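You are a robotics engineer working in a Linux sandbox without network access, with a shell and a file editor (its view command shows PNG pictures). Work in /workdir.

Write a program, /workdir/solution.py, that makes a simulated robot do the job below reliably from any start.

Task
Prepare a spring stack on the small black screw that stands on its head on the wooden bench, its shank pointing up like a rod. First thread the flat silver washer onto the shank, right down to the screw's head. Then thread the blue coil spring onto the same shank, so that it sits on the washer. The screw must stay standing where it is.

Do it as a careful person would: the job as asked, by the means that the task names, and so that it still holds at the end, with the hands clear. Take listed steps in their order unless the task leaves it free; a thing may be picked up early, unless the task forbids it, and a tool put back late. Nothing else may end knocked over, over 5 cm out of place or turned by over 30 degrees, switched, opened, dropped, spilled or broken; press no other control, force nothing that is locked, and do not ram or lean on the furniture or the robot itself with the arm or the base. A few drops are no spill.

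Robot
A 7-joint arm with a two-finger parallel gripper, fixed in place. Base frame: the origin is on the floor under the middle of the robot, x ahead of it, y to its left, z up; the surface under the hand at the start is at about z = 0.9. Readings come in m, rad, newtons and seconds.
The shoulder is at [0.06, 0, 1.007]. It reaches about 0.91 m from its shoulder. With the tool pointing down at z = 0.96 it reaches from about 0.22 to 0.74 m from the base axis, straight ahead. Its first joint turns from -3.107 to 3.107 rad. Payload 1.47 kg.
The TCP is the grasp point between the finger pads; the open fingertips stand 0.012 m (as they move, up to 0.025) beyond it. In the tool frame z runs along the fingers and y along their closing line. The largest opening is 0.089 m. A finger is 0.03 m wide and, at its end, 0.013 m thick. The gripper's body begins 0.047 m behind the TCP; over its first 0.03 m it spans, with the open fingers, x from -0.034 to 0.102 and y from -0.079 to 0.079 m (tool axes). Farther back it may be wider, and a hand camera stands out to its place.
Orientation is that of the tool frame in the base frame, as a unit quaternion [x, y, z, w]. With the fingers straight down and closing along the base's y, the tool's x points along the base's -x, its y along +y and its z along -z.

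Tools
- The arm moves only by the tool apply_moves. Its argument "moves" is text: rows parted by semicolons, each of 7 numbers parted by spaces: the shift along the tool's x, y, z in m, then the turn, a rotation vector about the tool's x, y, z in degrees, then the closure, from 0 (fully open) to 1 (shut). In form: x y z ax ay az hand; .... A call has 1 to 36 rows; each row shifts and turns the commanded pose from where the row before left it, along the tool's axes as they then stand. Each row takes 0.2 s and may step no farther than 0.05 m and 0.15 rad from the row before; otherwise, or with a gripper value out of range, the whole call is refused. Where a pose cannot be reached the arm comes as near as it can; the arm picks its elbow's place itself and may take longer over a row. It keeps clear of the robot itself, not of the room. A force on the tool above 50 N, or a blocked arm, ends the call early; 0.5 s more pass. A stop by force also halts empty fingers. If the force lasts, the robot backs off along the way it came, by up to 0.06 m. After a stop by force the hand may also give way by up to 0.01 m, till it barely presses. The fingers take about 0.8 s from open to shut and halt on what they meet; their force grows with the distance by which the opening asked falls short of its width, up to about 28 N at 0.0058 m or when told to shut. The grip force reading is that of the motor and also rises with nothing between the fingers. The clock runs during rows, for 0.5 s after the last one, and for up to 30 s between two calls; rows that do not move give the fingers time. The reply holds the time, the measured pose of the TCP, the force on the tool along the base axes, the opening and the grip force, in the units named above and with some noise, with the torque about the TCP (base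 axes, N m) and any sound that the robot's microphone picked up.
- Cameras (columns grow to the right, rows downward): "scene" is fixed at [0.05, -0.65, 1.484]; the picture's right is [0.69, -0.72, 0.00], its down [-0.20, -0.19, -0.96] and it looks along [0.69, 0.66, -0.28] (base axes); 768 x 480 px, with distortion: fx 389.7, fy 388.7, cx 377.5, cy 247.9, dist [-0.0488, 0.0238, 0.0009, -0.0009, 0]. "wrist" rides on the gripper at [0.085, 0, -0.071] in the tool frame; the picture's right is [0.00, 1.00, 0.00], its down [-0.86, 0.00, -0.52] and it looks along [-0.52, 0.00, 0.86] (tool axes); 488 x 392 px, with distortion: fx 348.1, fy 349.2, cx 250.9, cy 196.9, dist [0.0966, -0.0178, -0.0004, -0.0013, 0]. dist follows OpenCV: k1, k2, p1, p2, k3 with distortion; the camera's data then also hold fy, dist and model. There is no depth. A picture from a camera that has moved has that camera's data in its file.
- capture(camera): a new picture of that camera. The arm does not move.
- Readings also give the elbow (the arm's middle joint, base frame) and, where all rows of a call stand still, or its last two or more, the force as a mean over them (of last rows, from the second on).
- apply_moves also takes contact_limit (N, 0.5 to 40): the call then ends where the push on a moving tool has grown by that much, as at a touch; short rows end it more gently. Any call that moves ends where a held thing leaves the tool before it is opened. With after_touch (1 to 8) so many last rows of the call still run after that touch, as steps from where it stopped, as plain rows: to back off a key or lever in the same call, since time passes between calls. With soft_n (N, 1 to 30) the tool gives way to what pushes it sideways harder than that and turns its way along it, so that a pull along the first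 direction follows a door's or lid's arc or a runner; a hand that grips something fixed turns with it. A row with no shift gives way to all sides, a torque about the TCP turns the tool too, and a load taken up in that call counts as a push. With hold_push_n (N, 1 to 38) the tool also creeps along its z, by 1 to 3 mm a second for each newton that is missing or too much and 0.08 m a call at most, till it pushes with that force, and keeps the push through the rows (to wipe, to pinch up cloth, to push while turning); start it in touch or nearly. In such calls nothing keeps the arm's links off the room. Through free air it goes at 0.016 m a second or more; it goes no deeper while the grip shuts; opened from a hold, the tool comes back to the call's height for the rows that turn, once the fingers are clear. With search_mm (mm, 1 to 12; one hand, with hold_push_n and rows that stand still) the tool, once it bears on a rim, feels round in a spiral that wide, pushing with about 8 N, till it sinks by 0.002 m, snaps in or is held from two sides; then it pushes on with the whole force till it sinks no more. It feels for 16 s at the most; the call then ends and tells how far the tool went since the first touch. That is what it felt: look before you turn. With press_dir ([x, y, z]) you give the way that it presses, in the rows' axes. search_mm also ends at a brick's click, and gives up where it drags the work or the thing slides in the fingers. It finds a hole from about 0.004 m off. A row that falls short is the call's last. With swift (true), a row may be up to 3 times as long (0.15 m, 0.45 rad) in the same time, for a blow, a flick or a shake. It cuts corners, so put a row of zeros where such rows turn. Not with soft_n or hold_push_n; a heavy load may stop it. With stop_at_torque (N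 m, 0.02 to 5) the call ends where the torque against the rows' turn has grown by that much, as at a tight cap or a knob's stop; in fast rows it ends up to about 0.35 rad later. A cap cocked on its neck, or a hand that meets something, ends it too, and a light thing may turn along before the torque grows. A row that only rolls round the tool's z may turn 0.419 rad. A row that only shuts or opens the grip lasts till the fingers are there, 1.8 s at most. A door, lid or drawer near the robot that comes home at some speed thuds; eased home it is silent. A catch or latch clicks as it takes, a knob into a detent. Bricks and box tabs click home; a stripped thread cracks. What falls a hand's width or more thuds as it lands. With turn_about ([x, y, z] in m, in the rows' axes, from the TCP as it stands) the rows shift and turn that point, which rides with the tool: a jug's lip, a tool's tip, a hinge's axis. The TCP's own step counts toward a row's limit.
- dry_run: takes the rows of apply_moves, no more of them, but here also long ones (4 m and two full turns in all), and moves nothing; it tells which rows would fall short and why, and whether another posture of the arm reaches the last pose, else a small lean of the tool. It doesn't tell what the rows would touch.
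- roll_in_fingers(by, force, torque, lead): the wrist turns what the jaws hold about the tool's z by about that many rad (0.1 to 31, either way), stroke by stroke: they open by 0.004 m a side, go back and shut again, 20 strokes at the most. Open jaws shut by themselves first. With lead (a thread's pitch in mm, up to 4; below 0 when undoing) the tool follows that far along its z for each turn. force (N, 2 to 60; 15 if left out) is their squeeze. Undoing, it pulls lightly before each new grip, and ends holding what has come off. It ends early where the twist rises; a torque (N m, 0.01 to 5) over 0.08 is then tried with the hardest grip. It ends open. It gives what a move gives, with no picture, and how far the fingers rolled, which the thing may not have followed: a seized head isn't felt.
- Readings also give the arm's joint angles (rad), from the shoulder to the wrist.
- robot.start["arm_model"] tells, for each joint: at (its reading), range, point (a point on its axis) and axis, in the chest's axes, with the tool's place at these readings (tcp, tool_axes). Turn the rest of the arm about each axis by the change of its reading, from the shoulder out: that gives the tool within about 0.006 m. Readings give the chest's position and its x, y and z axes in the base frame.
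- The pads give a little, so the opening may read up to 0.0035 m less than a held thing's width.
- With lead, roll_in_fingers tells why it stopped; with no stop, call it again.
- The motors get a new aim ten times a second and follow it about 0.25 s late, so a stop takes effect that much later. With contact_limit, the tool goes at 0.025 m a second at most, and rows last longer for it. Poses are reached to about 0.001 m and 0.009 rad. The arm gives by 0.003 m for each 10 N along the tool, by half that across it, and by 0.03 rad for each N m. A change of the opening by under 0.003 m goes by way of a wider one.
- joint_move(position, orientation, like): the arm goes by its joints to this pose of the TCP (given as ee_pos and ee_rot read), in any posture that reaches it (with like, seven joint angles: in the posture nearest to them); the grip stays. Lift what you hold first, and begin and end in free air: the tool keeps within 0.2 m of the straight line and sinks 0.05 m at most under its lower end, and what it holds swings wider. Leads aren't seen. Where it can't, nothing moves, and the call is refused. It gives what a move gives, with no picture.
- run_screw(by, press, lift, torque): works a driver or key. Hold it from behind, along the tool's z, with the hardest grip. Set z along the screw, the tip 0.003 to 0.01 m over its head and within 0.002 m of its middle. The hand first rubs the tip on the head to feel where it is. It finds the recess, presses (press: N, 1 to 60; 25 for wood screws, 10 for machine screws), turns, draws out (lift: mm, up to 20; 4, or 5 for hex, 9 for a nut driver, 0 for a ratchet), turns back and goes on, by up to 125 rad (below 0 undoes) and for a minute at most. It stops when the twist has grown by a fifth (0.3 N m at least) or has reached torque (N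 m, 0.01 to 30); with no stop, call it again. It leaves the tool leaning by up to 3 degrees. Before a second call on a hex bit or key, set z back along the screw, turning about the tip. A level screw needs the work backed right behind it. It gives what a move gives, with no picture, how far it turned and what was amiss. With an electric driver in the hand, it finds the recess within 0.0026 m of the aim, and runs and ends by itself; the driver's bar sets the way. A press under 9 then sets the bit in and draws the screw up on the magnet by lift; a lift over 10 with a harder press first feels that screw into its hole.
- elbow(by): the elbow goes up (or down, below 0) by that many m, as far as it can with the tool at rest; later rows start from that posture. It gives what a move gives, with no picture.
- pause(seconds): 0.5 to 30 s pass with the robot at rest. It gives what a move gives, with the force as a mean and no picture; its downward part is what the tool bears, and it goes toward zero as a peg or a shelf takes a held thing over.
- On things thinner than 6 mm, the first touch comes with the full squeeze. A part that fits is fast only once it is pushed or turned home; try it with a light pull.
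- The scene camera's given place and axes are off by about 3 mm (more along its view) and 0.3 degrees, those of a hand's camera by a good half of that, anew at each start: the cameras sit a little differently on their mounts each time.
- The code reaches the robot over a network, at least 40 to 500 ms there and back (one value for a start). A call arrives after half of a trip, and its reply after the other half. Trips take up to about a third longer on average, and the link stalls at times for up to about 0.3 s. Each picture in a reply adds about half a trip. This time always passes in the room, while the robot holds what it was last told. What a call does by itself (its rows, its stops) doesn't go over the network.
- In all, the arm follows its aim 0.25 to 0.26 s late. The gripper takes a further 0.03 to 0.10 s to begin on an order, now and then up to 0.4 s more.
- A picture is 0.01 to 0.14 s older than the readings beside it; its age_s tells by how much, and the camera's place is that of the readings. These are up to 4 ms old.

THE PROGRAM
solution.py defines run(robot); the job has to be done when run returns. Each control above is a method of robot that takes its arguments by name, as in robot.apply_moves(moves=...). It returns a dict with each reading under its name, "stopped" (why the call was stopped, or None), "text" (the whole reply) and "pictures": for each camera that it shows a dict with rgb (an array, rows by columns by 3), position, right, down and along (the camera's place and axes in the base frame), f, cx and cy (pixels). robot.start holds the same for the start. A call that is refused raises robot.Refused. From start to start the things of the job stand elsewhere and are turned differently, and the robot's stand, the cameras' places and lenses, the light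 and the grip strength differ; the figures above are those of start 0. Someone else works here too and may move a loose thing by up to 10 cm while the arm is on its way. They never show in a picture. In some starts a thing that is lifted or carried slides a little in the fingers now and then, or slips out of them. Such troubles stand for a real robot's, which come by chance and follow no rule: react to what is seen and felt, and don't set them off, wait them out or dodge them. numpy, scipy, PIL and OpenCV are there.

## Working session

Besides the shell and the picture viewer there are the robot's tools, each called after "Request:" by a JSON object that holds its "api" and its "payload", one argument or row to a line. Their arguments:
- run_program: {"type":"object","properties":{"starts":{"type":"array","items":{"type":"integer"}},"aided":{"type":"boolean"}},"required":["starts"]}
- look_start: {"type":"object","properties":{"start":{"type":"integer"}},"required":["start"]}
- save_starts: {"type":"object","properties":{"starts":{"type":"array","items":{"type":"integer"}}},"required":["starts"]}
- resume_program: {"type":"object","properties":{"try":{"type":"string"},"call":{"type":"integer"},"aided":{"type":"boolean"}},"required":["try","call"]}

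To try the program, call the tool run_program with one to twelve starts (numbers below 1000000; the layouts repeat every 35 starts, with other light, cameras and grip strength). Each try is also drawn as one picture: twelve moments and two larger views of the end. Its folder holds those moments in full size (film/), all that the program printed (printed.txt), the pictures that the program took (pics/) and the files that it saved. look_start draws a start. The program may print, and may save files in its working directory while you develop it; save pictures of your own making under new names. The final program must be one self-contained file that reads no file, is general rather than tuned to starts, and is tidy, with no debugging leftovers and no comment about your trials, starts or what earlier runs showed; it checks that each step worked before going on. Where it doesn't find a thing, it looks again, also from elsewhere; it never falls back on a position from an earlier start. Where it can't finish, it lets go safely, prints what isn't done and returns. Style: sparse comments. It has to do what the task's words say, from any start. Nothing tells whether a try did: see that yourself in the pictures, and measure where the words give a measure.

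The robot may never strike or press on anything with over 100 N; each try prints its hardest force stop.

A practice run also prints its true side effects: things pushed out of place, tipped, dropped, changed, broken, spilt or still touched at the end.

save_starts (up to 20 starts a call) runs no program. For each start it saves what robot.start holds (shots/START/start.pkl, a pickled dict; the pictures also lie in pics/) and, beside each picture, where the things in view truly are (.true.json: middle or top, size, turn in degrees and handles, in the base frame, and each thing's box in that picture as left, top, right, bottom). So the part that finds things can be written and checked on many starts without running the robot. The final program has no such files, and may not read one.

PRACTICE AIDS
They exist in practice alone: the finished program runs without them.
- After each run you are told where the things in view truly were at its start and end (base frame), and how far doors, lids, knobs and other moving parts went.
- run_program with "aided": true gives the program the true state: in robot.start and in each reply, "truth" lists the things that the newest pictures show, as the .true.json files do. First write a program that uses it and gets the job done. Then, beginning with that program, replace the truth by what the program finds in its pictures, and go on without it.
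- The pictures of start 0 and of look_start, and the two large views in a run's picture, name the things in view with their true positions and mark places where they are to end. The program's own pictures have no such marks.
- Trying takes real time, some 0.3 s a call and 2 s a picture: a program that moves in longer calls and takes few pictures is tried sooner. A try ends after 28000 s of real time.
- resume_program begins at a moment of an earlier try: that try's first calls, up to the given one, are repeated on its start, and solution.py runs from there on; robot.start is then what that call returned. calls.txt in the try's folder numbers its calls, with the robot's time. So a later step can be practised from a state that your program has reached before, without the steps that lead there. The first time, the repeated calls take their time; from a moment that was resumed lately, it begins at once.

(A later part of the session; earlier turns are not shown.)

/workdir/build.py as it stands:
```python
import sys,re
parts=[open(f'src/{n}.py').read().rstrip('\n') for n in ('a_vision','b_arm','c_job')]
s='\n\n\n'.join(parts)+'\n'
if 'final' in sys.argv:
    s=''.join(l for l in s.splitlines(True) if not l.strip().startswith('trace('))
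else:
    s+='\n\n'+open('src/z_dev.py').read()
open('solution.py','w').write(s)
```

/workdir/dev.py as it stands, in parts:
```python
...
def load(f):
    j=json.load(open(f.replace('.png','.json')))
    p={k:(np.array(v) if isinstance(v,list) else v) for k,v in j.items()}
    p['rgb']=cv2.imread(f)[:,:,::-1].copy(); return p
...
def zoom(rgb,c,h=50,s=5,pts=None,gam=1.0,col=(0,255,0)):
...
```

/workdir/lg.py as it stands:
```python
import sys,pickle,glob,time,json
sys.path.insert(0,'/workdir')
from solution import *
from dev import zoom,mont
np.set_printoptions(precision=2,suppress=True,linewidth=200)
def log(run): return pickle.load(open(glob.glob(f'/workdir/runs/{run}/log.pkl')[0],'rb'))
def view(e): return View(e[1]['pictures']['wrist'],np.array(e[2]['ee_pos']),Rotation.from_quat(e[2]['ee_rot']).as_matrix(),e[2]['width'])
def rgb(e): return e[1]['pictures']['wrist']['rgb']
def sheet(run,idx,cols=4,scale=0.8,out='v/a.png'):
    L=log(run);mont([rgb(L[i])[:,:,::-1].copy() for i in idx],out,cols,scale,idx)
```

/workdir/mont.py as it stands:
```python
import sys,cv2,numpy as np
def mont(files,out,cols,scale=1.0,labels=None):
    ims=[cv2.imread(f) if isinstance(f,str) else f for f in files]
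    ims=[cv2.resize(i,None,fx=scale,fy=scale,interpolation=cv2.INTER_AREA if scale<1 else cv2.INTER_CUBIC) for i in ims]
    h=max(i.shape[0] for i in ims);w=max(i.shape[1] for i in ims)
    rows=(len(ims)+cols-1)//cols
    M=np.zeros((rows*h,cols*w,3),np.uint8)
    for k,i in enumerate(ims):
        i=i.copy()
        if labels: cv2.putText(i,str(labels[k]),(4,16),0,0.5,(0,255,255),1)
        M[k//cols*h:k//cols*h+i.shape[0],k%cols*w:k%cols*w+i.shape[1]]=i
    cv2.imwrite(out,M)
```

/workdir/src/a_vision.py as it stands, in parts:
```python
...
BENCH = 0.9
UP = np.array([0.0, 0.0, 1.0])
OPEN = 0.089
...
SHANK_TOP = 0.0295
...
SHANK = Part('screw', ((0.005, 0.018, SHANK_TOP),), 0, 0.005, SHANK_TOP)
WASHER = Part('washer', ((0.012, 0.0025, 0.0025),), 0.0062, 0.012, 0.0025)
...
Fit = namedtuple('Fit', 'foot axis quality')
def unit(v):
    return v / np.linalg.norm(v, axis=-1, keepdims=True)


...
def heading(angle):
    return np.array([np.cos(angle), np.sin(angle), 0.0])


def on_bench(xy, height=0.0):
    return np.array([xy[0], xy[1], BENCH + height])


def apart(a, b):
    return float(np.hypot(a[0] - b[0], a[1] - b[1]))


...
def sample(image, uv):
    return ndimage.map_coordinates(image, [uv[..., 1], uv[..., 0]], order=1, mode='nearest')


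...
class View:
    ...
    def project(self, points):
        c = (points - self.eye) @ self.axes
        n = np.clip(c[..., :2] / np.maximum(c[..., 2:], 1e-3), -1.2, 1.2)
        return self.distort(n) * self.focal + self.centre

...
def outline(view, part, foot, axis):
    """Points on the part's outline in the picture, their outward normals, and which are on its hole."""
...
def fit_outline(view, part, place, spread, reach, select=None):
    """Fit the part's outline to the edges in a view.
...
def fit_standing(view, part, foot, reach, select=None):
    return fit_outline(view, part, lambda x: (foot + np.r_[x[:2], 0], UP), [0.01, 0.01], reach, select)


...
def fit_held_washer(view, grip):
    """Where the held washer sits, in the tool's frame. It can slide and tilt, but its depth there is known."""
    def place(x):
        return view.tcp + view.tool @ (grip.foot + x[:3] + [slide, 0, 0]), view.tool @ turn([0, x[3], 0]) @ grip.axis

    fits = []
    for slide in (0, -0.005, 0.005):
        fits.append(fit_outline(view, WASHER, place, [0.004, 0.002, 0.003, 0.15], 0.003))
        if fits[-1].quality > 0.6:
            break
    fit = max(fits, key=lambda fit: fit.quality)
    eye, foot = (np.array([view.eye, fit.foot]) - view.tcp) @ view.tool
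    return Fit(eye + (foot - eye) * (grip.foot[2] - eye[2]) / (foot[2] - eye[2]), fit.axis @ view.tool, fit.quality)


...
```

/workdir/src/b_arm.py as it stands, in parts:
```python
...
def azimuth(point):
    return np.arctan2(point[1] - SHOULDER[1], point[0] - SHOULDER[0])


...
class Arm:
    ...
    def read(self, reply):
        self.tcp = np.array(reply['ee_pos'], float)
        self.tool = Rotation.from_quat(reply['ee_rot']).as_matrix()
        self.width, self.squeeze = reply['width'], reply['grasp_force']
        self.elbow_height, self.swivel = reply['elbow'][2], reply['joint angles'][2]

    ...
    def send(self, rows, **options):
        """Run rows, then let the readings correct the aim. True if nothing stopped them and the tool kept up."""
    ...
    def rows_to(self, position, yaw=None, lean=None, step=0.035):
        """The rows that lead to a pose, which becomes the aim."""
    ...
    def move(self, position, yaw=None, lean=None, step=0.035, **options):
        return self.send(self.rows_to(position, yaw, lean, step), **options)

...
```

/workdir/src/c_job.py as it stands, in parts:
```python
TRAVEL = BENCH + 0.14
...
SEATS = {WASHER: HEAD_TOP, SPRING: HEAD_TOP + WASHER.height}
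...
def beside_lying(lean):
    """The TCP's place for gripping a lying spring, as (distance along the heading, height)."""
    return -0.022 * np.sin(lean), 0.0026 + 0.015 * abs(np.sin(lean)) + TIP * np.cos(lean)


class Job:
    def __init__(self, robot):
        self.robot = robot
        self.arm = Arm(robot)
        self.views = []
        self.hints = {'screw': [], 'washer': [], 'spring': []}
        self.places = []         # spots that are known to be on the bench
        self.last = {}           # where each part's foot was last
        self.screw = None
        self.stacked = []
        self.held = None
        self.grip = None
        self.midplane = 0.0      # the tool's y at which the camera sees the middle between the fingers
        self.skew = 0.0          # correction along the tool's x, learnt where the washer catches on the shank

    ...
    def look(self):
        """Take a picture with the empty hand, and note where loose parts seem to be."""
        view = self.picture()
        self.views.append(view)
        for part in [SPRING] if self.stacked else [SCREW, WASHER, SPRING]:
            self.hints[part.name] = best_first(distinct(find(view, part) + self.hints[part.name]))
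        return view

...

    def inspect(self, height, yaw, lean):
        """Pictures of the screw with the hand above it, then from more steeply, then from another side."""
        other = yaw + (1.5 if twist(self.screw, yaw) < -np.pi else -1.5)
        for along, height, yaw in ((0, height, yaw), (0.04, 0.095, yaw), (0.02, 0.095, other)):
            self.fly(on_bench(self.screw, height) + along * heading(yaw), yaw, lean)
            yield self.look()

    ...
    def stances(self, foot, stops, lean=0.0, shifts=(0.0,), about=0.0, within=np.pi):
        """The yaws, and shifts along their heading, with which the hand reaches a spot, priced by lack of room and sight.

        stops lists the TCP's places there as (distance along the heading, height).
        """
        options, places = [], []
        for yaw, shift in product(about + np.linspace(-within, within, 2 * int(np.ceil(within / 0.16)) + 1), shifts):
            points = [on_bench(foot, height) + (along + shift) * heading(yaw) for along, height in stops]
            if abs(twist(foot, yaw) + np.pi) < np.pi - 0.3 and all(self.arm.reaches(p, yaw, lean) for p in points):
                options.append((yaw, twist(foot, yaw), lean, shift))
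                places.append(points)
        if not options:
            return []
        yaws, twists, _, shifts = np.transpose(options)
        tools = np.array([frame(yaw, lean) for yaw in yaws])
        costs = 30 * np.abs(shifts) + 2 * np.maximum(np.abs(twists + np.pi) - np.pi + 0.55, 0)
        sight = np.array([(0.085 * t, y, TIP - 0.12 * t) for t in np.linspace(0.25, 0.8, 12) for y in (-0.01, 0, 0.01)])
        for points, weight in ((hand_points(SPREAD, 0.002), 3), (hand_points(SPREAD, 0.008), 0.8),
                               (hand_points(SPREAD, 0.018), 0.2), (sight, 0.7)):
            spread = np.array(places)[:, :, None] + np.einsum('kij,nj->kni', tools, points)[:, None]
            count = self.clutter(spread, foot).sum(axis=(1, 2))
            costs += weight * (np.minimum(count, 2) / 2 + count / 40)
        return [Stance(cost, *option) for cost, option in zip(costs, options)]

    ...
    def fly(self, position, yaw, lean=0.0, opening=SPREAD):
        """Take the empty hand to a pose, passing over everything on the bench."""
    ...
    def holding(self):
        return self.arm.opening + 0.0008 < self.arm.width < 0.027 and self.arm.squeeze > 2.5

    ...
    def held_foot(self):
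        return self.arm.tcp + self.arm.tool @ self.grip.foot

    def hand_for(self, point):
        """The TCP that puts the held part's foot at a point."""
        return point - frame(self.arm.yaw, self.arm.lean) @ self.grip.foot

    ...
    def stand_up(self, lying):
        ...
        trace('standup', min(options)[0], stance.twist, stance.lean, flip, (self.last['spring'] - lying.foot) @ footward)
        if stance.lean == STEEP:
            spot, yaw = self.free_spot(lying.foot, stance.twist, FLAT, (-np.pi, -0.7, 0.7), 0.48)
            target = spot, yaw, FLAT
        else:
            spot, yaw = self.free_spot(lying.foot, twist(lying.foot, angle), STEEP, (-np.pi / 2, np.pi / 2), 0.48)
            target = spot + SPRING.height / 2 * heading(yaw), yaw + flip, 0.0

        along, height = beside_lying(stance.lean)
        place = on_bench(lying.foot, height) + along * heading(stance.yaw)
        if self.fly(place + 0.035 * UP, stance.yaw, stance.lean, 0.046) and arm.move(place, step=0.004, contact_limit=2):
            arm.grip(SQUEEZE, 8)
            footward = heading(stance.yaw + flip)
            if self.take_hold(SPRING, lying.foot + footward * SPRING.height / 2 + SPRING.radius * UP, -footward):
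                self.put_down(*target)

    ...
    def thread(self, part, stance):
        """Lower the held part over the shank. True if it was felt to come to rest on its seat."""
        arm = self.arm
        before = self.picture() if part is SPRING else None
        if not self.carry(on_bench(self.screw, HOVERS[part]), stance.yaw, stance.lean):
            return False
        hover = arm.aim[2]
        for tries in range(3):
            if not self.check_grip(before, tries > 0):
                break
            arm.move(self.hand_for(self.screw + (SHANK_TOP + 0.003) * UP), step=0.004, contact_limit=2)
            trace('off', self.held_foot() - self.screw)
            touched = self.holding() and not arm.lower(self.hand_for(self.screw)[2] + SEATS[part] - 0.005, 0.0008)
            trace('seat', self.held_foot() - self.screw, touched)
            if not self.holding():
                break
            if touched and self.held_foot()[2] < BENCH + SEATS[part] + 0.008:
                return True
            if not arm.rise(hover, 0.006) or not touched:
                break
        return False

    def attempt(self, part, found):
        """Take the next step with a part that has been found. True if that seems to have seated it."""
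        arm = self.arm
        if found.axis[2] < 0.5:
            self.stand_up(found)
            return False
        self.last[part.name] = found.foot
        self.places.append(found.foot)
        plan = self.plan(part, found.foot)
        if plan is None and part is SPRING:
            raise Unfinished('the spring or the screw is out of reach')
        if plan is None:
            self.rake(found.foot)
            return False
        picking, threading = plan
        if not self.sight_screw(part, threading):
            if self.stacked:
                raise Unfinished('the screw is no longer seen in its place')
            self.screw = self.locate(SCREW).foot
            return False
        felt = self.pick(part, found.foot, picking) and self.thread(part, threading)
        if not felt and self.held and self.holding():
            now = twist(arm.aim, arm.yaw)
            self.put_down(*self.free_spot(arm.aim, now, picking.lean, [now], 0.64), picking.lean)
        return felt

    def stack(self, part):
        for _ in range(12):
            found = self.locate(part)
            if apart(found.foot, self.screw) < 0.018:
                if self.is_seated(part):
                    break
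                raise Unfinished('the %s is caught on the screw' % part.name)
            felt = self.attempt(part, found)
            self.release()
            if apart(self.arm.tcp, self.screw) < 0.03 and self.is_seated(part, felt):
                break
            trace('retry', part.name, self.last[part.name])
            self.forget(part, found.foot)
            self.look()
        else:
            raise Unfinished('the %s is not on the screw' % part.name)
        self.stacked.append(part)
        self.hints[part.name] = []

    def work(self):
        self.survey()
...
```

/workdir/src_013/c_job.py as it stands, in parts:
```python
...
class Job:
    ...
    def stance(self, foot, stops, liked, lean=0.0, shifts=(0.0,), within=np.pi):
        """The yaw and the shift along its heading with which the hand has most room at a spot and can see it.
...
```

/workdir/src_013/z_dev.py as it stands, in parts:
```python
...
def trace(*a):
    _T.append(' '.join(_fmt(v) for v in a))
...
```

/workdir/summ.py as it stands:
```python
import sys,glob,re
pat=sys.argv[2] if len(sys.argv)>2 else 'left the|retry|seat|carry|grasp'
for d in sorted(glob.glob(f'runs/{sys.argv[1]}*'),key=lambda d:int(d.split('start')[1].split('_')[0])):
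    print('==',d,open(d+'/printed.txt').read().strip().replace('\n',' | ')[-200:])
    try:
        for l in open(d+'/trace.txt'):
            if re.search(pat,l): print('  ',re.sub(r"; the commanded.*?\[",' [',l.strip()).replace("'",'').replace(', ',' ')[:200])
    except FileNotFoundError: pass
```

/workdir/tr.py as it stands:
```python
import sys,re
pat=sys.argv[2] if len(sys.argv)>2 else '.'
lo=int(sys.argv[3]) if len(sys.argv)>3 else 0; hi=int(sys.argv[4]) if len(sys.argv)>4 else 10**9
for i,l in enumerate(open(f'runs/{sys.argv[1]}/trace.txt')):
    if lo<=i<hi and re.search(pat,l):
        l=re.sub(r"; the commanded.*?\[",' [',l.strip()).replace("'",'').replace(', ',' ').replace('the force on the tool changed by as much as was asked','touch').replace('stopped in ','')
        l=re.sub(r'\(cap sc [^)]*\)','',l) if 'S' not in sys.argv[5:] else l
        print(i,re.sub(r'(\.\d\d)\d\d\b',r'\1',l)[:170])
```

Request:
{"api": "run_program", "payload": {
  "starts": [1,30,7,14,16,23,27,28],
  "aided": true
}}

```text
start 1: the program ran to its end; ended at 124 s after 60 calls; force stops 0; side effects: none; picture: runs/015_start1/film.png
truly, at the start (base frame, m): washer middle [0.654, 0.305, 0.901], turned -157.0 degrees; cap screw middle [0.66, 0.254, 0.915], turned -153.0 degrees; die spring middle [0.511, 0.08, 0.919], turned 170.0 degrees; red shop rag middle [0.318, 0.346, 0.903]
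truly, at the end (base frame, m): washer middle [0.66, 0.254, 0.911], turned -157.0 degrees; cap screw middle [0.66, 0.254, 0.915], turned -153.0 degrees; die spring middle [0.661, 0.254, 0.931], turned 178.0 degrees; o-ring middle [0.773, 0.264, 0.902], turned -135.0 degrees; inspection stamp middle [0.785, 0.389, 0.934], turned -45.0 degrees; felt oil dauber middle [0.863, 0.311, 0.943], turned -135.0 degrees; blue parts bin middle [0.752, 0.045, 0.93], turned -45.0 degrees; blue ink pad middle [0.7, 0.474, 0.906], turned -45.0 degrees; cracked rusty washer middle [0.743, 0.018, 0.905], turned 35.0 degrees; felt oil pad middle [0.94, 0.234, 0.91], turned -135.0 degrees; red shop rag middle [0.318, 0.346, 0.903]; route card middle [0.544, 0.601, 0.901], turned -41.0 degrees; paint brush middle [0.978, 0.059, 0.908], turned -42.0 degrees; green parts bin middle [0.879, -0.083, 0.93], turned -45.0 degrees
The washer and the spring are on the screw.
t 123.6 retries 0

start 30: the program ran to its end; ended at 128 s after 66 calls; force stops 0; side effects: none; picture: runs/015_start30/film.png
truly, at the start (base frame, m): washer middle [0.699, 0.219, 0.901], turned -146.0 degrees; cap screw middle [0.68, 0.033, 0.915], turned 77.0 degrees; die spring middle [0.497, 0.226, 0.919], turned -15.0 degrees; blue parts bin middle [0.746, -0.039, 0.93], turned -45.0 degrees; cracked rusty washer middle [0.737, -0.066, 0.905], turned 35.0 degrees; cracked rusty washer middle [0.757, -0.007, 0.905], turned -95.0 degrees
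truly, at the end (base frame, m): washer middle [0.68, 0.033, 0.911], turned -159.0 degrees; cap screw middle [0.68, 0.033, 0.915], turned 77.0 degrees; die spring middle [0.682, 0.033, 0.931], turned -43.0 degrees; blue parts bin middle [0.746, -0.039, 0.93], turned -45.0 degrees; cracked rusty washer middle [0.757, -0.007, 0.905], turned -95.0 degrees; cracked rusty washer middle [0.737, -0.066, 0.905], turned 35.0 degrees; o-ring middle [0.767, 0.18, 0.902], turned -135.0 degrees; green parts bin middle [0.873, -0.166, 0.93], turned -45.0 degrees; left finishing bench drawer middle [0.612, 0.158, 0.778], slid to 0.0 (shut 0.0, open 0.415); paint brush middle [0.972, -0.025, 0.908], turned -42.0 degrees; felt oil dauber middle [0.898, 0.347, 0.943], turned -135.0 degrees; felt oil pad middle [0.976, 0.269, 0.91], turned -135.0 degrees; inspection stamp middle [0.82, 0.424, 0.934], turned -45.0 degrees
truly, parts that move: left finishing bench drawer slides from 0 (shut) to 415 (open) mm: 0 at the start, 0 to 0 on the way, 0 at the end
The washer and the spring are on the screw.
t 128.4 retries 0

start 7: the program ran to its end; ended at 123 s after 59 calls; force stops 0; side effects: none; picture: runs/015_start7/film.png
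truly, at the start (base frame, m): washer middle [0.625, 0.34, 0.901], turned 104.0 degrees; cap screw middle [0.582, 0.161, 0.915], turned 36.0 degrees; die spring middle [0.496, -0.034, 0.919], turned -134.0 degrees; blue parts bin middle [0.658, 0.021, 0.93], turned -45.0 degrees; cracked rusty washer middle [0.649, -0.006, 0.905], turned 35.0 degrees; cracked rusty washer middle [0.668, 0.053, 0.905], turned -95.0 degrees; green parts bin middle [0.785, -0.106, 0.93], turned -45.0 degrees
truly, at the end (base frame, m): washer middle [0.582, 0.161, 0.911], turned 86.0 degrees; cap screw middle [0.582, 0.161, 0.915], turned 36.0 degrees; die spring middle [0.583, 0.16, 0.931], turned -116.0 degrees; o-ring middle [0.679, 0.241, 0.902], turned -135.0 degrees; cracked rusty washer middle [0.668, 0.053, 0.905], turned -95.0 degrees; blue parts bin middle [0.658, 0.021, 0.93], turned -45.0 degrees; green parts bin middle [0.785, -0.106, 0.93], turned -45.0 degrees; paint brush middle [0.884, 0.036, 0.908], turned -42.0 degrees; red shop rag middle [0.283, 0.382, 0.903]
The washer and the spring are on the screw.
t 122.9 retries 0

start 14: the program ran to its end; ended at 131 s after 60 calls; force stops 0; side effects: none; picture: runs/015_start14/film.png
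truly, at the start (base frame, m): washer middle [0.624, 0.123, 0.901], turned 14.0 degrees; cap screw middle [0.643, 0.067, 0.915], turned -130.0 degrees; die spring middle [0.547, -0.162, 0.919], turned -140.0 degrees
truly, at the end (base frame, m): washer middle [0.643, 0.067, 0.911], turned 5.0 degrees; cap screw middle [0.643, 0.067, 0.915], turned -130.0 degrees; die spring middle [0.643, 0.067, 0.931], turned -113.0 degrees; o-ring middle [0.713, 0.093, 0.902], turned -135.0 degrees; cracked rusty washer middle [0.703, -0.095, 0.905], turned -95.0 degrees; blue parts bin middle [0.692, -0.127, 0.93], turned -45.0 degrees; cracked rusty washer middle [0.684, -0.154, 0.905], turned 35.0 degrees; felt oil dauber middle [0.827, 0.276, 0.943], turned -135.0 degrees; left finishing bench drawer middle [0.541, 0.087, 0.778], slid to 0.0 (shut 0.0, open 0.415); felt oil pad middle [0.905, 0.198, 0.91], turned -135.0 degrees; inspection stamp middle [0.75, 0.354, 0.934], turned -45.0 degrees; paint brush middle [0.919, -0.112, 0.908], turned -42.0 degrees; green parts bin middle [0.82, -0.254, 0.93], turned -45.0 degrees; blue ink pad middle [0.665, 0.438, 0.906], turned -45.0 degrees
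truly, parts that move: left finishing bench drawer slides from 0 (shut) to 415 (open) mm: 0 at the start, 0 to 0 on the way, 0 at the end
The washer and the spring are on the screw.
t 130.7 retries 0

start 16: the program ran to its end; ended at 104 s after 63 calls; force stops 0; side effects: none; picture: runs/015_start16/film.png
truly, at the start (base frame, m): washer middle [0.578, 0.226, 0.901], turned 27.0 degrees; cap screw middle [0.551, 0.11, 0.915], turned 105.0 degrees; die spring middle [0.515, 0.074, 0.919], turned 94.0 degrees; red shop rag middle [0.318, 0.346, 0.903]
truly, at the end (base frame, m): washer middle [0.552, 0.11, 0.911], turned 17.0 degrees; cap screw middle [0.551, 0.11, 0.915], turned 105.0 degrees; die spring middle [0.55, 0.11, 0.931], turned 100.0 degrees; o-ring middle [0.749, 0.128, 0.902], turned -135.0 degrees; blue parts bin middle [0.728, -0.091, 0.93], turned -45.0 degrees; red shop rag middle [0.318, 0.346, 0.903]; inspection stamp middle [0.785, 0.389, 0.934], turned -45.0 degrees; felt oil dauber middle [0.863, 0.311, 0.943], turned -135.0 degrees; blue ink pad middle [0.7, 0.474, 0.906], turned -45.0 degrees; felt oil pad middle [0.94, 0.234, 0.91], turned -135.0 degrees
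The washer and the spring are on the screw.
t 104.5 retries 0

start 23: the program ran to its end; ended at 145 s after 75 calls; force stops 0; side effects: none; picture: runs/015_start23/film.png
truly, at the start (base frame, m): washer middle [0.538, 0.329, 0.901], turned 75.0 degrees; cap screw middle [0.66, 0.151, 0.915], turned 52.0 degrees; die spring middle [0.33, 0.108, 0.919], turned 159.0 degrees; red shop rag middle [0.283, 0.311, 0.903]; o-ring middle [0.626, 0.18, 0.902], turned -135.0 degrees; route card middle [0.509, 0.566, 0.901], turned -41.0 degrees; blue ink pad middle [0.665, 0.438, 0.906], turned -45.0 degrees
truly, at the end (base frame, m): washer middle [0.66, 0.15, 0.911], turned 58.0 degrees; cap screw middle [0.66, 0.151, 0.915], turned 52.0 degrees; die spring middle [0.659, 0.151, 0.931], turned 171.0 degrees; o-ring middle [0.626, 0.18, 0.902], turned -135.0 degrees; cracked rusty washer middle [0.616, -0.008, 0.905], turned -95.0 degrees; blue parts bin middle [0.605, -0.04, 0.93], turned -45.0 degrees; felt oil dauber middle [0.827, 0.276, 0.943], turned -135.0 degrees; inspection stamp middle [0.75, 0.354, 0.934], turned -45.0 degrees; cracked rusty washer middle [0.597, -0.067, 0.905], turned 35.0 degrees; felt oil pad middle [0.905, 0.198, 0.91], turned -135.0 degrees; paint brush middle [0.832, -0.025, 0.908], turned -42.0 degrees; blue ink pad middle [0.665, 0.438, 0.906], turned -45.0 degrees; green parts bin middle [0.733, -0.167, 0.93], turned -45.0 degrees; steel cup middle [1.047, 0.085, 0.943], turned -135.0 degrees; red shop rag middle [0.283, 0.311, 0.903]
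The washer and the spring are on the screw.
t 144.7 retries 1

start 27: the program ran to its end; ended at 111 s after 60 calls; force stops 0; side effects: none; picture: runs/015_start27/film.png
truly, at the start (base frame, m): washer middle [0.553, 0.279, 0.901], turned 72.0 degrees; cap screw middle [0.532, 0.226, 0.915], turned 149.0 degrees; die spring middle [0.635, 0.115, 0.919], turned 148.0 degrees; blue parts bin middle [0.605, -0.031, 0.93], turned -45.0 degrees; cracked rusty washer middle [0.597, -0.058, 0.905], turned 35.0 degrees; cracked rusty washer middle [0.616, 0.001, 0.905], turned -95.0 degrees
truly, at the end (base frame, m): washer middle [0.533, 0.225, 0.911], turned 73.0 degrees; cap screw middle [0.533, 0.225, 0.915], turned 149.0 degrees; die spring middle [0.533, 0.226, 0.931], turned 166.0 degrees; o-ring middle [0.626, 0.188, 0.902], turned -135.0 degrees; blue parts bin middle [0.605, -0.031, 0.93], turned -45.0 degrees; inspection stamp middle [0.749, 0.424, 0.934], turned -45.0 degrees; cracked rusty washer middle [0.597, -0.058, 0.905], turned 35.0 degrees; red shop rag middle [0.283, 0.382, 0.903]; felt oil dauber middle [0.827, 0.347, 0.943], turned -135.0 degrees; blue ink pad middle [0.665, 0.509, 0.906], turned -45.0 degrees; felt oil pad middle [0.905, 0.269, 0.91], turned -135.0 degrees; paint brush middle [0.832, -0.017, 0.908], turned -42.0 degrees; route card middle [0.509, 0.636, 0.901], turned -41.0 degrees
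The washer and the spring are on the screw.
t 111.1 retries 0

start 28: the program ran to its end; ended at 121 s after 66 calls; force stops 0; side effects: none; picture: runs/015_start28/film.png
truly, at the start (base frame, m): washer middle [0.576, 0.121, 0.901], turned 5.0 degrees; cap screw middle [0.58, -0.04, 0.915], turned 17.0 degrees; die spring middle [0.553, 0.003, 0.919], turned 50.0 degrees
truly, at the end (base frame, m): cap screw middle [0.58, -0.04, 0.915], turned 17.0 degrees; die spring middle [0.58, -0.039, 0.931], turned 82.0 degrees; blue parts bin middle [0.659, -0.119, 0.93], turned -45.0 degrees; cracked rusty washer middle [0.67, -0.087, 0.905], turned -95.0 degrees; cracked rusty washer middle [0.65, -0.146, 0.905], turned 35.0 degrees; o-ring middle [0.68, 0.1, 0.902], turned -135.0 degrees; left finishing bench drawer middle [0.612, 0.087, 0.778], slid to 0.0 (shut 0.0, open 0.415); green parts bin middle [0.786, -0.246, 0.93], turned -45.0 degrees; paint brush middle [0.885, -0.105, 0.908], turned -42.0 degrees
truly, parts that move: left finishing bench drawer slides from 0 (shut) to 415 (open) mm: 0 at the start, 0 to 0 on the way, 0 at the end
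The washer and the spring are on the screw.
t 120.9 retries 0
```

```bash
cd /workdir && python summ.py 015 '^screw|^held|^seat |^seated|retry|^plan|^carry|ELBOW|SWIVEL|match' | cut -c1-110
```

```text
== runs/015_start1 The washer and the spring are on the screw. | t 123.6 retries 0
   plan [0.01 0.0 -1.1 -1.58 0.0 0.0 0.0 -1.1 -1.5 0.0 0.0]
   screw [660.9 253.5 900.0] [1.4 -1.4 0.0] 1.0000
   carry 0.0451
   held [-0.2 0.6 25.1] 0.0133 0.7720
   seat [-0.5 0.2 10.3] True
   seated washer [-1.1 1.4 9.5] 0.9265
   plan [0.01 0.0 -1.1 -1.28 0.0 0.0 0.0 -0.94 -1.34 0.0 0.0]
   screw [660.3 254.4 900.0] [-0.7 0.9 0.0] 0.9767
   carry 0.0615
   match 0.7457
   seat [0.8 -0.6 12.5] True
   seated spring [1.2 -0.4 12.0] 0.9682
== runs/015_start7 The washer and the spring are on the screw. | t 122.9 retries 0
   plan [0.01 0.0 -0.31 -0.86 0.0 0.0 0.0 -0.63 -0.93 0.0 0.0]
   screw [580.7 160.5 900.0] [-0.9 0.2 0.0] 1.0000
   carry 0.0453
   held [1.8 -0.9 25.3] 0.0473 0.7978
   seat [-0.1 1.0 9.7] True
   seated washer [0.6 0.8 9.5] 0.9559
   plan [0.01 0.0 2.83 -3.38 0.0 0.0 0.0 -3.14 -3.44 0.0 0.0]
   screw [581.3 161.1 900.0] [0.6 0.6 0.0] 0.9535
   carry 0.0615
   match 0.6089
   seat [0.4 0.0 12.2] True
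   seated spring [0.5 -0.2 12.0] 0.9679
== runs/015_start14 The washer and the spring are on the screw. | t 130.7 retries 0
   plan [0.02 0.0 -1.41 -1.63 0.0 0.0 0.0 -1.57 -1.69 0.0 0.0]
   screw [641.7 67.0 900.0] [-0.5 -1.4 0.0] 1.0000
   carry 0.0450
   held [-1.0 -1.0 25.0] 0.0124 0.8564
   seat [0.5 -0.5 10.3] True
   seated washer [0.4 0.0 9.5] 0.9710
   plan [0.3 0.29 -2.36 -2.04 0.0 0.0 0.0 -1.88 -2.0 0.0 0.0]
   screw [641.8 67.7 900.0] [0.0 0.7 0.0] 0.9535
   carry 0.0735
   match 0.7229
   seat [0.2 -0.4 12.5] True
   seated spring [-0.5 -0.3 12.0] 0.8782
== runs/015_start16 The washer and the spring are on the screw. | t 104.5 retries 0
   plan [0.01 0.0 -2.04 -2.45 0.0 0.0 0.0 -2.2 -2.42 0.0 0.0]
   screw [548.3 107.8 900.0] [-0.5 -1.2 0.0] 1.0000
   carry 0.0454
   held [-3.1 -0.7 25.4] 0.0278 0.7958
   seat [0.6 -0.3 9.6] True
   seated washer [1.4 1.7 9.5] 0.9130
   plan [0.01 0.0 -2.2 -2.22 0.0 0.0 0.0 -2.04 -2.26 0.0 0.0]
   screw [549.4 108.6 900.0] [1.0 0.8 0.0] 0.9545
   carry 0.0615
   match 0.8322
   seat [-1.1 -0.1 12.3] True
   seated spring [-1.8 -0.2 12.0] 0.9484
== runs/015_start23 The washer and the spring are on the screw. | t 144.7 retries 1
   plan [0.01 0.0 -0.47 -1.08 0.0 0.0 0.0 -0.79 -1.03 0.0 0.0]
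   screw [658.6 151.6 900.0] [0.8 -0.5 0.0] 1.0000
   carry 0.0571
   held [1.9 -0.0 25.1] 0.0433 0.8115
   seat [-0.4 -0.0 10.3] True
   seated washer [-0.2 0.3 9.5] 1.0000
   plan [0.1 0.0 2.67 -4.0 0.0 0.0 0.0 2.51 -4.02 0.0 0.0]
   screw [659.2 150.4 900.0] [0.6 -1.2 0.0] 0.8372
   retry spring [328.4 109.7 900.0]
   plan [0.01 0.0 2.51 -3.85 0.0 0.0 0.0 2.67 -3.86 0.0 0.0]
   screw [659.7 150.4 900.0] [0.5 -0.0 0.0] 0.9318
   carry 0.0615
   match 0.8008
   seat [0.0 0.6 12.4] True
   seated spring [-0.0 -0.2 12.0] 0.8981
== runs/015_start27 The washer and the spring are on the screw. | t 111.1 retries 0
   plan [0.01 0.0 -1.41 -1.93 0.0 0.0 0.0 -1.41 -1.86 0.0 0.0]
   screw [531.1 226.3 900.0] [-0.1 0.8 0.0] 1.0000
   carry 0.0452
   held [-0.8 -1.0 25.2] 0.0242 0.8280
   seat [1.1 -0.0 9.9] True
   seated washer [0.9 -0.2 9.5] 0.8841
   plan [0.01 0.0 -1.57 -1.77 0.0 0.0 0.0 -1.26 -1.7 0.0 0.0]
   screw [531.6 226.0 900.0] [0.5 -0.3 0.0] 0.9318
   carry 0.0615
   match 0.4844
   seat [0.4 0.3 12.7] True
   seated spring [0.3 0.5 12.0] 0.9299
== runs/015_start28 The washer and the spring are on the screw. | t 120.9 retries 0
   plan [6.8 0.0 -0.47 -0.7 0.0 0.0 6.79 -0.79 -0.71 0.0 0.0]
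   screw [579.8 -40.3 900.0] [0.5 -0.6 0.0] 1.0000
   carry 0.0811
   held [0.8 -0.8 25.1] 0.0207 0.5860
   seat [-0.4 -0.3 10.1] True
   seated washer [-0.2 -0.4 9.5] 0.9265
   plan [12.44 4.81 -1.26 -1.26 0.0 0.0 7.56 -0.94 -0.87 0.0 0.0]
   screw [579.4 -40.0 900.0] [-0.5 0.3 0.0] 0.9070
   carry 0.0735
   match 0.6700
   seat [-0.1 0.1 12.4] True
   seated spring [0.5 -0.3 12.0] 0.9032
== runs/015_start30 The washer and the spring are on the screw. | t 128.4 retries 0
   plan [12.36 0.0 -0.63 -0.96 0.0 0.0 12.35 -0.94 -1.0 0.0 0.0]
   screw [679.2 32.8 900.0] [0.1 -0.3 0.0] 1.0000
   carry 0.0812
   held [-0.0 -0.8 25.2] -0.0152 0.4570
   seat [1.3 0.8 29.0] True
   held [-0.6 -1.0 25.2] -0.0049 0.4516
   seat [-0.2 -0.4 9.3] True
   seated washer [-0.4 0.4 9.5] 0.9275
   plan [11.12 0.0 -0.31 -0.79 0.0 0.0 11.09 -0.79 -0.84 0.0 0.0]
   screw [678.7 32.7 900.0] [-0.5 -0.1 0.0] 0.9767
   carry 0.0735
   match 0.7247
   seat [1.7 0.3 12.2] True
   seated spring [1.9 -0.1 12.0] 0.8654
```

```bash
cd /workdir && cat > t10.py <<'E'
import pickle,numpy as np,glob,sys
from scipy.spatial.transform import Rotation as R
np.set_printoptions(precision=1,suppress=True,linewidth=200,floatmode='fixed')
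for run in sys.argv[1:]:
    M=pickle.load(open(f'runs/{run}/moves.pkl','rb'))
    p=None
    for i,(n,kw,r) in enumerate(M):
        P=np.array(r['ee_pos']);Q=R.from_quat(r['ee_rot'])
        if n=='apply_moves' and p is not None:
            rows=np.array([x.split() for x in kw['moves'].split(';')],float)
            p0=p.copy()
            for row in rows:
                p=p+q.apply(row[:3]); q=q*R.from_rotvec(np.radians(row[3:6]))
            print(i,len(rows),'mv',(p-p0)*1e3,'err',(P-p)*1e3,'rot',(Q*q.inv()).as_rotvec()*1e3,'STOP' if r['stopped'] else '','push' if 'hold_push_n' in kw else '')
        if n!='apply_moves' or r['stopped']:
            if p is None or n!='apply_moves': p,q=P,Q
            else: p=np.r_[p[:2],P[2]]
E
python t10.py 015_start30 | sed -n 8,50p; python - <<'E'
import pickle
M=pickle.load(open('/workdir/runs/015_start30/moves.pkl','rb'))
print([r['stopped'] for n,k,r in M if r['stopped']][0])
E
```

```text
8 2 mv [ 0.1  0.0 35.7] err [ 0.9 -0.7  0.3] rot [-0.7 -7.3 -1.3]  
9 6 mv [  1.5 181.0  -0.3] err [-0.0  0.6 -1.4] rot [ 0.1 -6.5 -0.7]  
10 17 mv [ 16.0   5.3 -82.2] err [ 2.0 -1.8  1.5] rot [-2.0 -6.4 -2.2]  
11 5 mv [ -0.2  -0.3 -20.5] err [ 1.4 -1.2  0.2] rot [-3.3 -2.3 -2.2]  
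12 4 mv [ 0.0  0.2 -9.5] err [ 1.7 -1.0  0.4] rot [-4.1 -1.5 -2.2]  
13 13 mv [-0.0  0.0 -9.1] err [ 1.3 -1.7  6.0] rot [-3.6 -3.2 -2.2] STOP 
14 5 mv [0.0 0.0 0.0] err [ 1.7 -1.2 -0.2] rot [-2.3 -5.8 -2.2]  push
15 7 mv [0.0 0.0 0.0] err [ 1.7 -2.8  0.4] rot [-2.9 -7.7 -2.2]  push
16 4 mv [ 0.1 -0.0 15.0] err [  1.3  -1.6 -10.6] rot [-1.1 -7.6 -2.2]  
17 3 mv [ 0.1 -0.0 10.6] err [ 1.1 -1.6 -9.6] rot [-3.3 -9.5 -2.2]  
18 15 mv [ -16.0 -186.8   65.8] err [  0.6  -0.3 -10.4] rot [-0.6 -3.1 -0.4]  
19 8 mv [ -0.2  -0.2 -35.9] err [  1.3  -0.9 -10.9] rot [-1.9 -1.3 -1.7]  
20 4 mv [ -0.3   1.4 -12.3] err [  1.9  -0.9 -11.6] rot [-1.9 -0.2 -1.7]  
21 35 mv [ -0.1   0.1 -27.6] err [ 2.4 -0.4 13.8] rot [-1.9  0.9 -1.7] STOP 
22 3 mv [ 0.0 -0.0 15.8] err [1.8 0.3 0.4] rot [-5.5 -5.1 -1.8]  
23 4 mv [ -0.8   0.0 -12.4] err [ 0.9 -1.7  0.5] rot [-6.4 -5.7 -1.8]  
24 36 mv [ -0.1   0.1 -28.1] err [ 1.5 -1.0  5.0] rot [-7.3 -6.4 -1.8] STOP 
25 8 mv [0.0 0.0 0.0] err [ 1.5 -0.9 -0.1] rot [-7.3 -6.4 -1.8]  
26 7 mv [ 0.2 -0.3 50.0] err [ 1.3 -0.8  0.6] rot [-0.8 -4.9 -0.0]  
27 3 mv [-0.2 -0.8 10.4] err [ 1.2 -1.4  0.3] rot [ 0.3 -5.0  0.4]  
28 3 mv [ 0.2 -0.1 44.9] err [ 0.8 -1.3  0.4] rot [ 1.5 -5.0  0.9]  
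29 8 mv [-185.1  191.7    1.2] err [ 0.7 -0.0 -0.9] rot [-5.5 -7.6 -0.5]  
30 8 mv [ 185.2 -191.5   -1.6] err [-0.0 -3.4 -0.3] rot [-1.3 -1.9 -3.6]  
31 11 mv [ -0.0   0.8 -54.8] err [ 1.9 -1.5 -0.0] rot [-3.5 -2.1 -6.2]  
32 3 mv [ 0.2 -0.1 50.0] err [ 1.7 -1.5  0.4] rot [-4.5 -3.3  1.5]  
33 1 mv [ 0.0 -0.0  5.0] err [ 1.6 -1.3  0.3] rot [-5.0 -3.1  2.5]  
34 8 mv [-184.3  193.2    1.4] err [ 1.9 -1.5  0.3] rot [-3.0  0.3 -3.8]  
35 10 mv [ -0.2   0.2 -47.3] err [ 2.1 -1.0 -0.6] rot [-3.2 -0.7 -4.6]  
36 5 mv [ -0.2  -1.6 -20.0] err [ 2.5 -1.2  0.5] rot [-2.8  1.8 -5.4]  
37 10 mv [ -0.3   0.1 -39.3] err [ 3.0 -0.1 -0.3] rot [-2.9  0.8 -6.3]  
38 8 mv [0.0 0.0 0.0] err [ 2.7 -0.1 -0.3] rot [-6.1 -6.8  1.9]  
39 18 mv [ 184.5 -192.0   68.4] err [ 1.6 -0.9  1.3] rot [-2.1 -3.0 -1.0]  
40 3 mv [  0.0   0.0 -12.1] err [ 2.3 -1.1  1.7] rot [-4.2 -4.2 -0.7]  
41 7 mv [ -0.2   0.1 -25.2] err [ 2.3 -1.3  2.3] rot [-1.8 -3.6 -0.3]  
42 33 mv [ -0.1   0.1 -25.7] err [ 3.6 -0.9  6.6] rot [-3.9 -4.9  0.0] STOP 
43 8 mv [0.0 0.0 0.0] err [ 2.6 -0.5 -0.4] rot [-3.9 -4.9  0.0]  
44 7 mv [ 0.2 -0.2 50.0] err [ 3.4 -1.4  0.9] rot [-1.7 -4.6  0.6]  
45 1 mv [-1.8 -0.4 -1.4] err [ 2.9 -0.9  1.2] rot [-3.8 -5.9  0.9]  
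46 3 mv [ 0.2 -0.2 50.0] err [ 2.8 -1.2 -0.2] rot [-1.4 -5.3  1.3]  
47 2 mv [ 0.2 -0.1 34.9] err [ 2.6 -1.1  0.9] rot [-2.4 -9.2  1.6]  
stopped in row 7: the force on the tool changed by as much as was asked; the commanded pose now lies on the row's line, as far along as the tool got
```

```bash
cd /workdir && python - <<'E'
import glob,re,numpy as np
np.set_printoptions(precision=2,suppress=True,linewidth=200)
D=[]
for f in sorted(glob.glob('runs/01[45]_*/trace.txt')):
    scr=None;off=None
    for l in open(f):
        v=lambda:np.array(eval(re.search(r'\[.*?\]',l).group(0)))
        if l.startswith('screw'): scr=v()
        if l.startswith('off'): off=v()
        if l.startswith('seat ') and not ('014_start1/' in f and v()[2]>15):
            a=np.arctan2(scr[1],scr[0]-60);Rm=np.array([[np.cos(a),np.sin(a)],[-np.sin(a),np.cos(a)]])
            D.append([*Rm@off[:2],*Rm@v()[:2],off[2],v()[2]])
D=np.array(D);print(len(D),D.mean(0),D.std(0));print(np.corrcoef(D[:,:4].T))
print(D[D[:,5]>15])
E
```

```text
30 [-0.08 -0.08  0.12  0.05 32.54 12.38] [0.6  0.59 0.65 0.46 0.67 4.42]
[[ 1.   -0.21  0.72  0.02]
 [-0.21  1.   -0.36  0.54]
 [ 0.72 -0.36  1.   -0.05]
 [ 0.02  0.54 -0.05  1.  ]]
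[[-0.3  -0.1   0.2   0.2  31.4  27.3 ]
 [ 0.91  0.25  1.34  0.73 31.2  29.  ]]
```

```bash
cd /workdir && python tr.py 015_start30 'pic|held|^screw' | cut -c1-70 | sed -n 1,18p;  python tr.py 015_start28 'pic|held|^screw' | cut -c1-70 | sed -n 5,14p; cat dev.py | head -30
```

```text
0 pic 0 call 2 t 6.20 [524.5 70.6 1220.3]
1 pic 1 call 4 t 9.40 [448.1 265.5 1220.4]
2 pic 2 call 6 t 12.30 [376.7 98.6 1218.3]
3 pic 3 call 8 t 16.80 [676.2 31.8 1039.0] (washer [0.699 0.219 0.901]
5 pic 4 call 10 t 19.50 [681.8 210.9 1038.2] (washer [0.699 0.219 0.90
8 pic 5 call 13 t 27.20 [679.4 32.8 954.4] (washer [0.699 0.219 0.901]
9 screw [679.2 32.8 900.0] [0.1 -0.3 0.0] 1.00
10 pic 6 call 18 t 36.20 [697.5 218.3 959.4] (washer [0.699 0.219 0.90
11 pick washer [697.0 219.1 900.0] 0.96
12 pic 7 call 20 t 38.40 [696.7 218.6 937.6] (washer [0.699 0.219 0.90
13 pick washer [697.0 219.1 900.0] 0.88
17 pic 8 call 29 t 55.00 [680.5 32.1 969.4] (washer [0.681 0.032 0.946
18 held [-0.0 -0.8 25.2] -0.01 0.45
22 pic 9 call 33 t 60.40 [680.6 34.8 970.4] (washer [0.681 0.034 0.947
23 held [-0.6 -1.0 25.2] -0.00 0.45
27 pic 10 call 39 t 75.80 [679.2 32.1 995.2] (washer [0.68 0.033 0.911
29 pic 11 call 42 t 80.40 [493.8 225.0 1040.1] (washer [0.68 0.033 0.9
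32 pic 12 call 45 t 87.10 [680.2 32.9 984.6] (washer [0.68 0.033 0.911
5 pic 4 call 13 t 22.70 [576.4 120.8 1040.5] (washer [0.576 0.121 0.90
8 pic 5 call 16 t 29.80 [578.9 -41.0 957.5] (washer [0.576 0.121 0.901
9 screw [579.8 -40.3 900.0] [0.5 -0.6 0.0] 1.00
10 pic 6 call 21 t 38.80 [575.1 120.5 958.1] (washer [0.576 0.121 0.90
11 pick washer [576.1 120.9 900.0] 0.98
12 pic 7 call 23 t 41.10 [576.6 120.8 938.0] (washer [0.576 0.121 0.90
13 pick washer [576.4 121.0 900.0] 0.96
17 pic 8 call 32 t 58.10 [579.7 -40.2 970.7] (washer [0.579 -0.04 0.94
18 held [0.8 -0.8 25.1] 0.02 0.58
22 pic 9 call 38 t 72.90 [579.6 -41.6 994.4] (washer [0.58 -0.041 0.91
import numpy as np, cv2, pickle, json
from mont import mont
def load(f):
    j=json.load(open(f.replace('.png','.json')))
    p={k:(np.array(v) if isinstance(v,list) else v) for k,v in j.items()}
    p['rgb']=cv2.imread(f)[:,:,::-1].copy(); return p
def proj(p,X):
    X=np.atleast_2d(X)-p['position']; x=X@p['right'];y=X@p['down'];z=X@p['along'];x=x/z;y=y/z
    k1,k2,p1,p2,k3=p['dist'];r2=x*x+y*y;g=1+k1*r2+k2*r2*r2+k3*r2**3
    return np.c_[p['f']*(x*g+2*p1*x*y+p2*(r2+2*x*x))+p['cx'],p['fy']*(y*g+p1*(r2+2*y*y)+2*p2*x*y)+p['cy']]
def circ(c,r,z,n=60):
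    a=np.linspace(0,2*np.pi,n,endpoint=False);return np.c_[c[0]+r*np.cos(a),c[1]+r*np.sin(a),np.full(n,z)]
def zoom(rgb,c,h=50,s=5,pts=None,gam=1.0,col=(0,255,0)):
    x0,y0=int(c[0])-h,int(c[1])-h
    im=cv2.copyMakeBorder(rgb,200,200,200,200,0)[y0+200:y0+200+2*h,x0+200:x0+200+2*h,::-1]
    im=((im/255.)**gam*255).astype(np.uint8)
    im=cv2.resize(im,None,fx=s,fy=s,interpolation=cv2.INTER_CUBIC)
    if pts is not None:
        for q in pts: cv2.circle(im,(int(round((q[0]-x0+.5)*s-.5)),int(round((q[1]-y0+.5)*s-.5))),1,col,-1)
    return im
```

```bash
cd /workdir && cat > t11.py <<'E'
from lg import *
ims=[]
for run,i in (('015_start30',8),('015_start28',8),('015_start7',8),('015_start16',8),('015_start30',5),('015_start30',12),('015_start1',5),('015_start1',11)):
    e=log(run)[i];v=view(e)
    if i==8:
        f=fit_held_washer(v,Fit(np.array([0,0,0.025]),np.array([0,0,-1.]),1))
        foot=v.tcp+v.tool@f.foot;uv=outline(v,WASHER,foot,v.tool@f.axis)[0];print(f)
    else:
        t=[t for t in e[1]['truth'] if t['name']=='cap screw'][0]
        scr=on_bench(t['centre']);base,top=v.project(np.array([scr,scr+SHANK_TOP*UP]))
        f=fit_standing(v,SHANK,scr,0.004,lambda uv,n:n@unit(top-base)>-0.3);uv,n,_=outline(v,SHANK,f.foot,UP);uv=uv[n@unit(top-base)>-0.3];print(f.quality)
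    ims.append(zoom(rgb(e),uv.mean(0),48,4,uv[::2],0.7))
mont(ims,'v/a.png',4,1,list(range(8)))
E
python t11.py
```

```text
Fit(foot=array([ 0.  , -0.  ,  0.03]), axis=array([-0.01, -0.  , -1.  ]), quality=np.float64(0.45698924731182794))
Fit(foot=array([ 0.  , -0.  ,  0.03]), axis=array([ 0.02,  0.  , -1.  ]), quality=np.float64(0.5860215053763441))
Fit(foot=array([ 0.  , -0.  ,  0.02]), axis=array([ 0.05,  0.  , -1.  ]), quality=np.float64(0.7978142076502732))
Fit(foot=array([-0.  , -0.  ,  0.03]), axis=array([ 0.03,  0.  , -1.  ]), quality=np.float64(0.7958115183246073))
1.0
0.9767441860465116
1.0
0.9767441860465116
```

View /workdir/v/a.png

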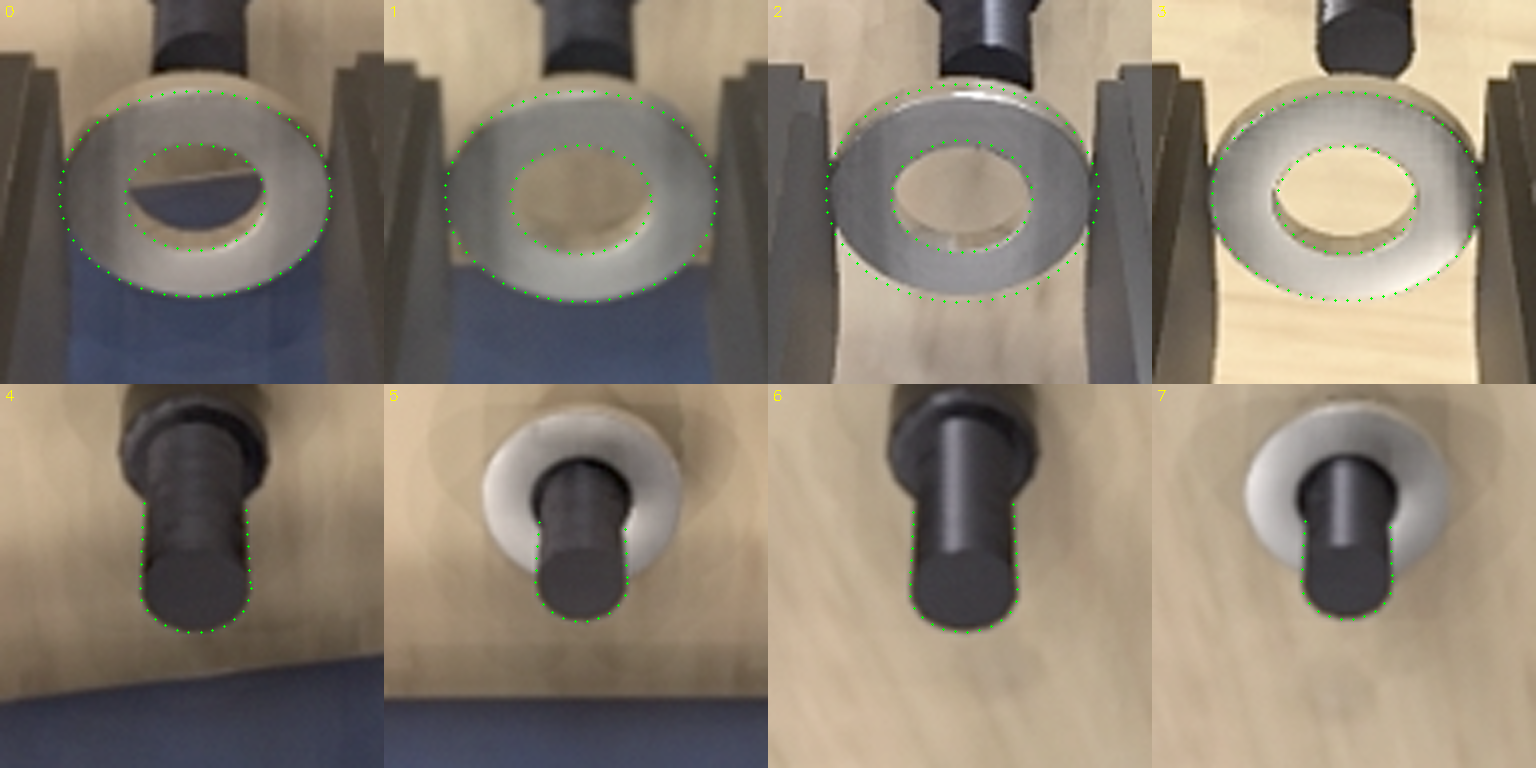

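```bash
cd /workdir && python - <<'E'
def rep(a,b):
    global s
    assert s.count(a)==1,(s.count(a),a)
    s=s.replace(a,b)
def between(a,b,new):
    global s
    i=s.index(a); j=s.index(b,i); s=s[:i]+new+s[j:]
p='src/a_vision.py'; s=open(p).read()
rep('''    fits = []
    for slide in (0, -0.005, 0.005):
        fits.append(fit_outline(view, WASHER, place, [0.004, 0.002, 0.003, 0.15], 0.003))
''','''    def not_on_blue(uv, normal):
        return sample(view.tint, uv + 4 * normal) < 0.7

    fits = []
    for slide in (0, -0.005, 0.005):
        fits.append(fit_outline(view, WASHER, place, [0.004, 0.002, 0.003, 0.15], 0.003, not_on_blue))
''')
open(p,'w').write(s)
p='src/c_job.py'; s=open(p).read()
between("            arm.move(self.hand_for(self.screw + (SHANK_TOP + 0.003)","            trace('seat'",'''            above = self.hand_for(self.screw + (SHANK_TOP + 0.002) * UP)
            arm.move(above + 0.002 * UP, step=0.004, contact_limit=2)
            trace('off', self.held_foot() - self.screw)
            if not self.holding():
                break
            above[:2] += 0.5 * (arm.aim - arm.tcp)[:2]
            rows = arm.rows_to(above, step=0.001) + arm.rows_to(above - (SHANK_TOP + 0.007 - SEATS[part]) * UP, step=0.00085)
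            touched = not arm.send(rows, contact_limit=2)
''')
rep('''    def inspect(self''','''    def look_around(self, spot):
        for angle in (-1.05, -3.14, -5.23):
            self.fly(on_bench(spot, TRAVEL - BENCH), azimuth(spot) + angle, opening=OPEN)
            self.look()

    def inspect(self''')
rep('''        plan = self.plan(part, found.foot)
''','''        plan = self.plan(part, found.foot)
        tight = [spot for spot, stance in zip((found.foot, self.screw), plan or ()) if stance.cost > 1.5]
        for spot in tight:
            self.look_around(spot)
            plan = self.plan(part, found.foot)
''')
rep('''        picking, threading = plan
''','''        picking, threading = plan
        self.tried += [(found.foot, picking.yaw), (self.screw, threading.yaw)]
''')
rep('''        self.screw = None
''','''        self.tried = []          # spots and yaws that the hand has already tried for the present part
        self.screw = None
''')
rep('''        sight = np.array([(0.085''','''        for spot, yaw in self.tried:
            costs += 0.3 * (apart(spot, foot) < 0.015) * (np.cos(yaws - yaw) > 0.95)
        sight = np.array([(0.085''')
rep('''        self.hints[part.name] = []

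    def work''','''        self.hints[part.name], self.tried = [], []

    def work''')
rep('''            footward = heading(stance.yaw + flip)
''','''            footward = heading(stance.yaw + flip)
''')
rep('''        along, height = beside_lying(stance.lean)
''','''        self.tried.append((lying.foot, stance.yaw))
        along, height = beside_lying(stance.lean)
''')
open(p,'w').write(s)
E
python build.py && python t11.py | head -4
```

```text
Fit(foot=array([ 0.  , -0.  ,  0.03]), axis=array([-0.01, -0.  , -1.  ]), quality=np.float64(0.5782312925170068))
Fit(foot=array([ 0.  , -0.  ,  0.03]), axis=array([ 0.02,  0.  , -1.  ]), quality=np.float64(0.6022099447513812))
Fit(foot=array([ 0.  , -0.  ,  0.02]), axis=array([ 0.05,  0.  , -1.  ]), quality=np.float64(0.7978142076502732))
Fit(foot=array([-0.  , -0.  ,  0.03]), axis=array([ 0.03,  0.  , -1.  ]), quality=np.float64(0.7958115183246073))
```

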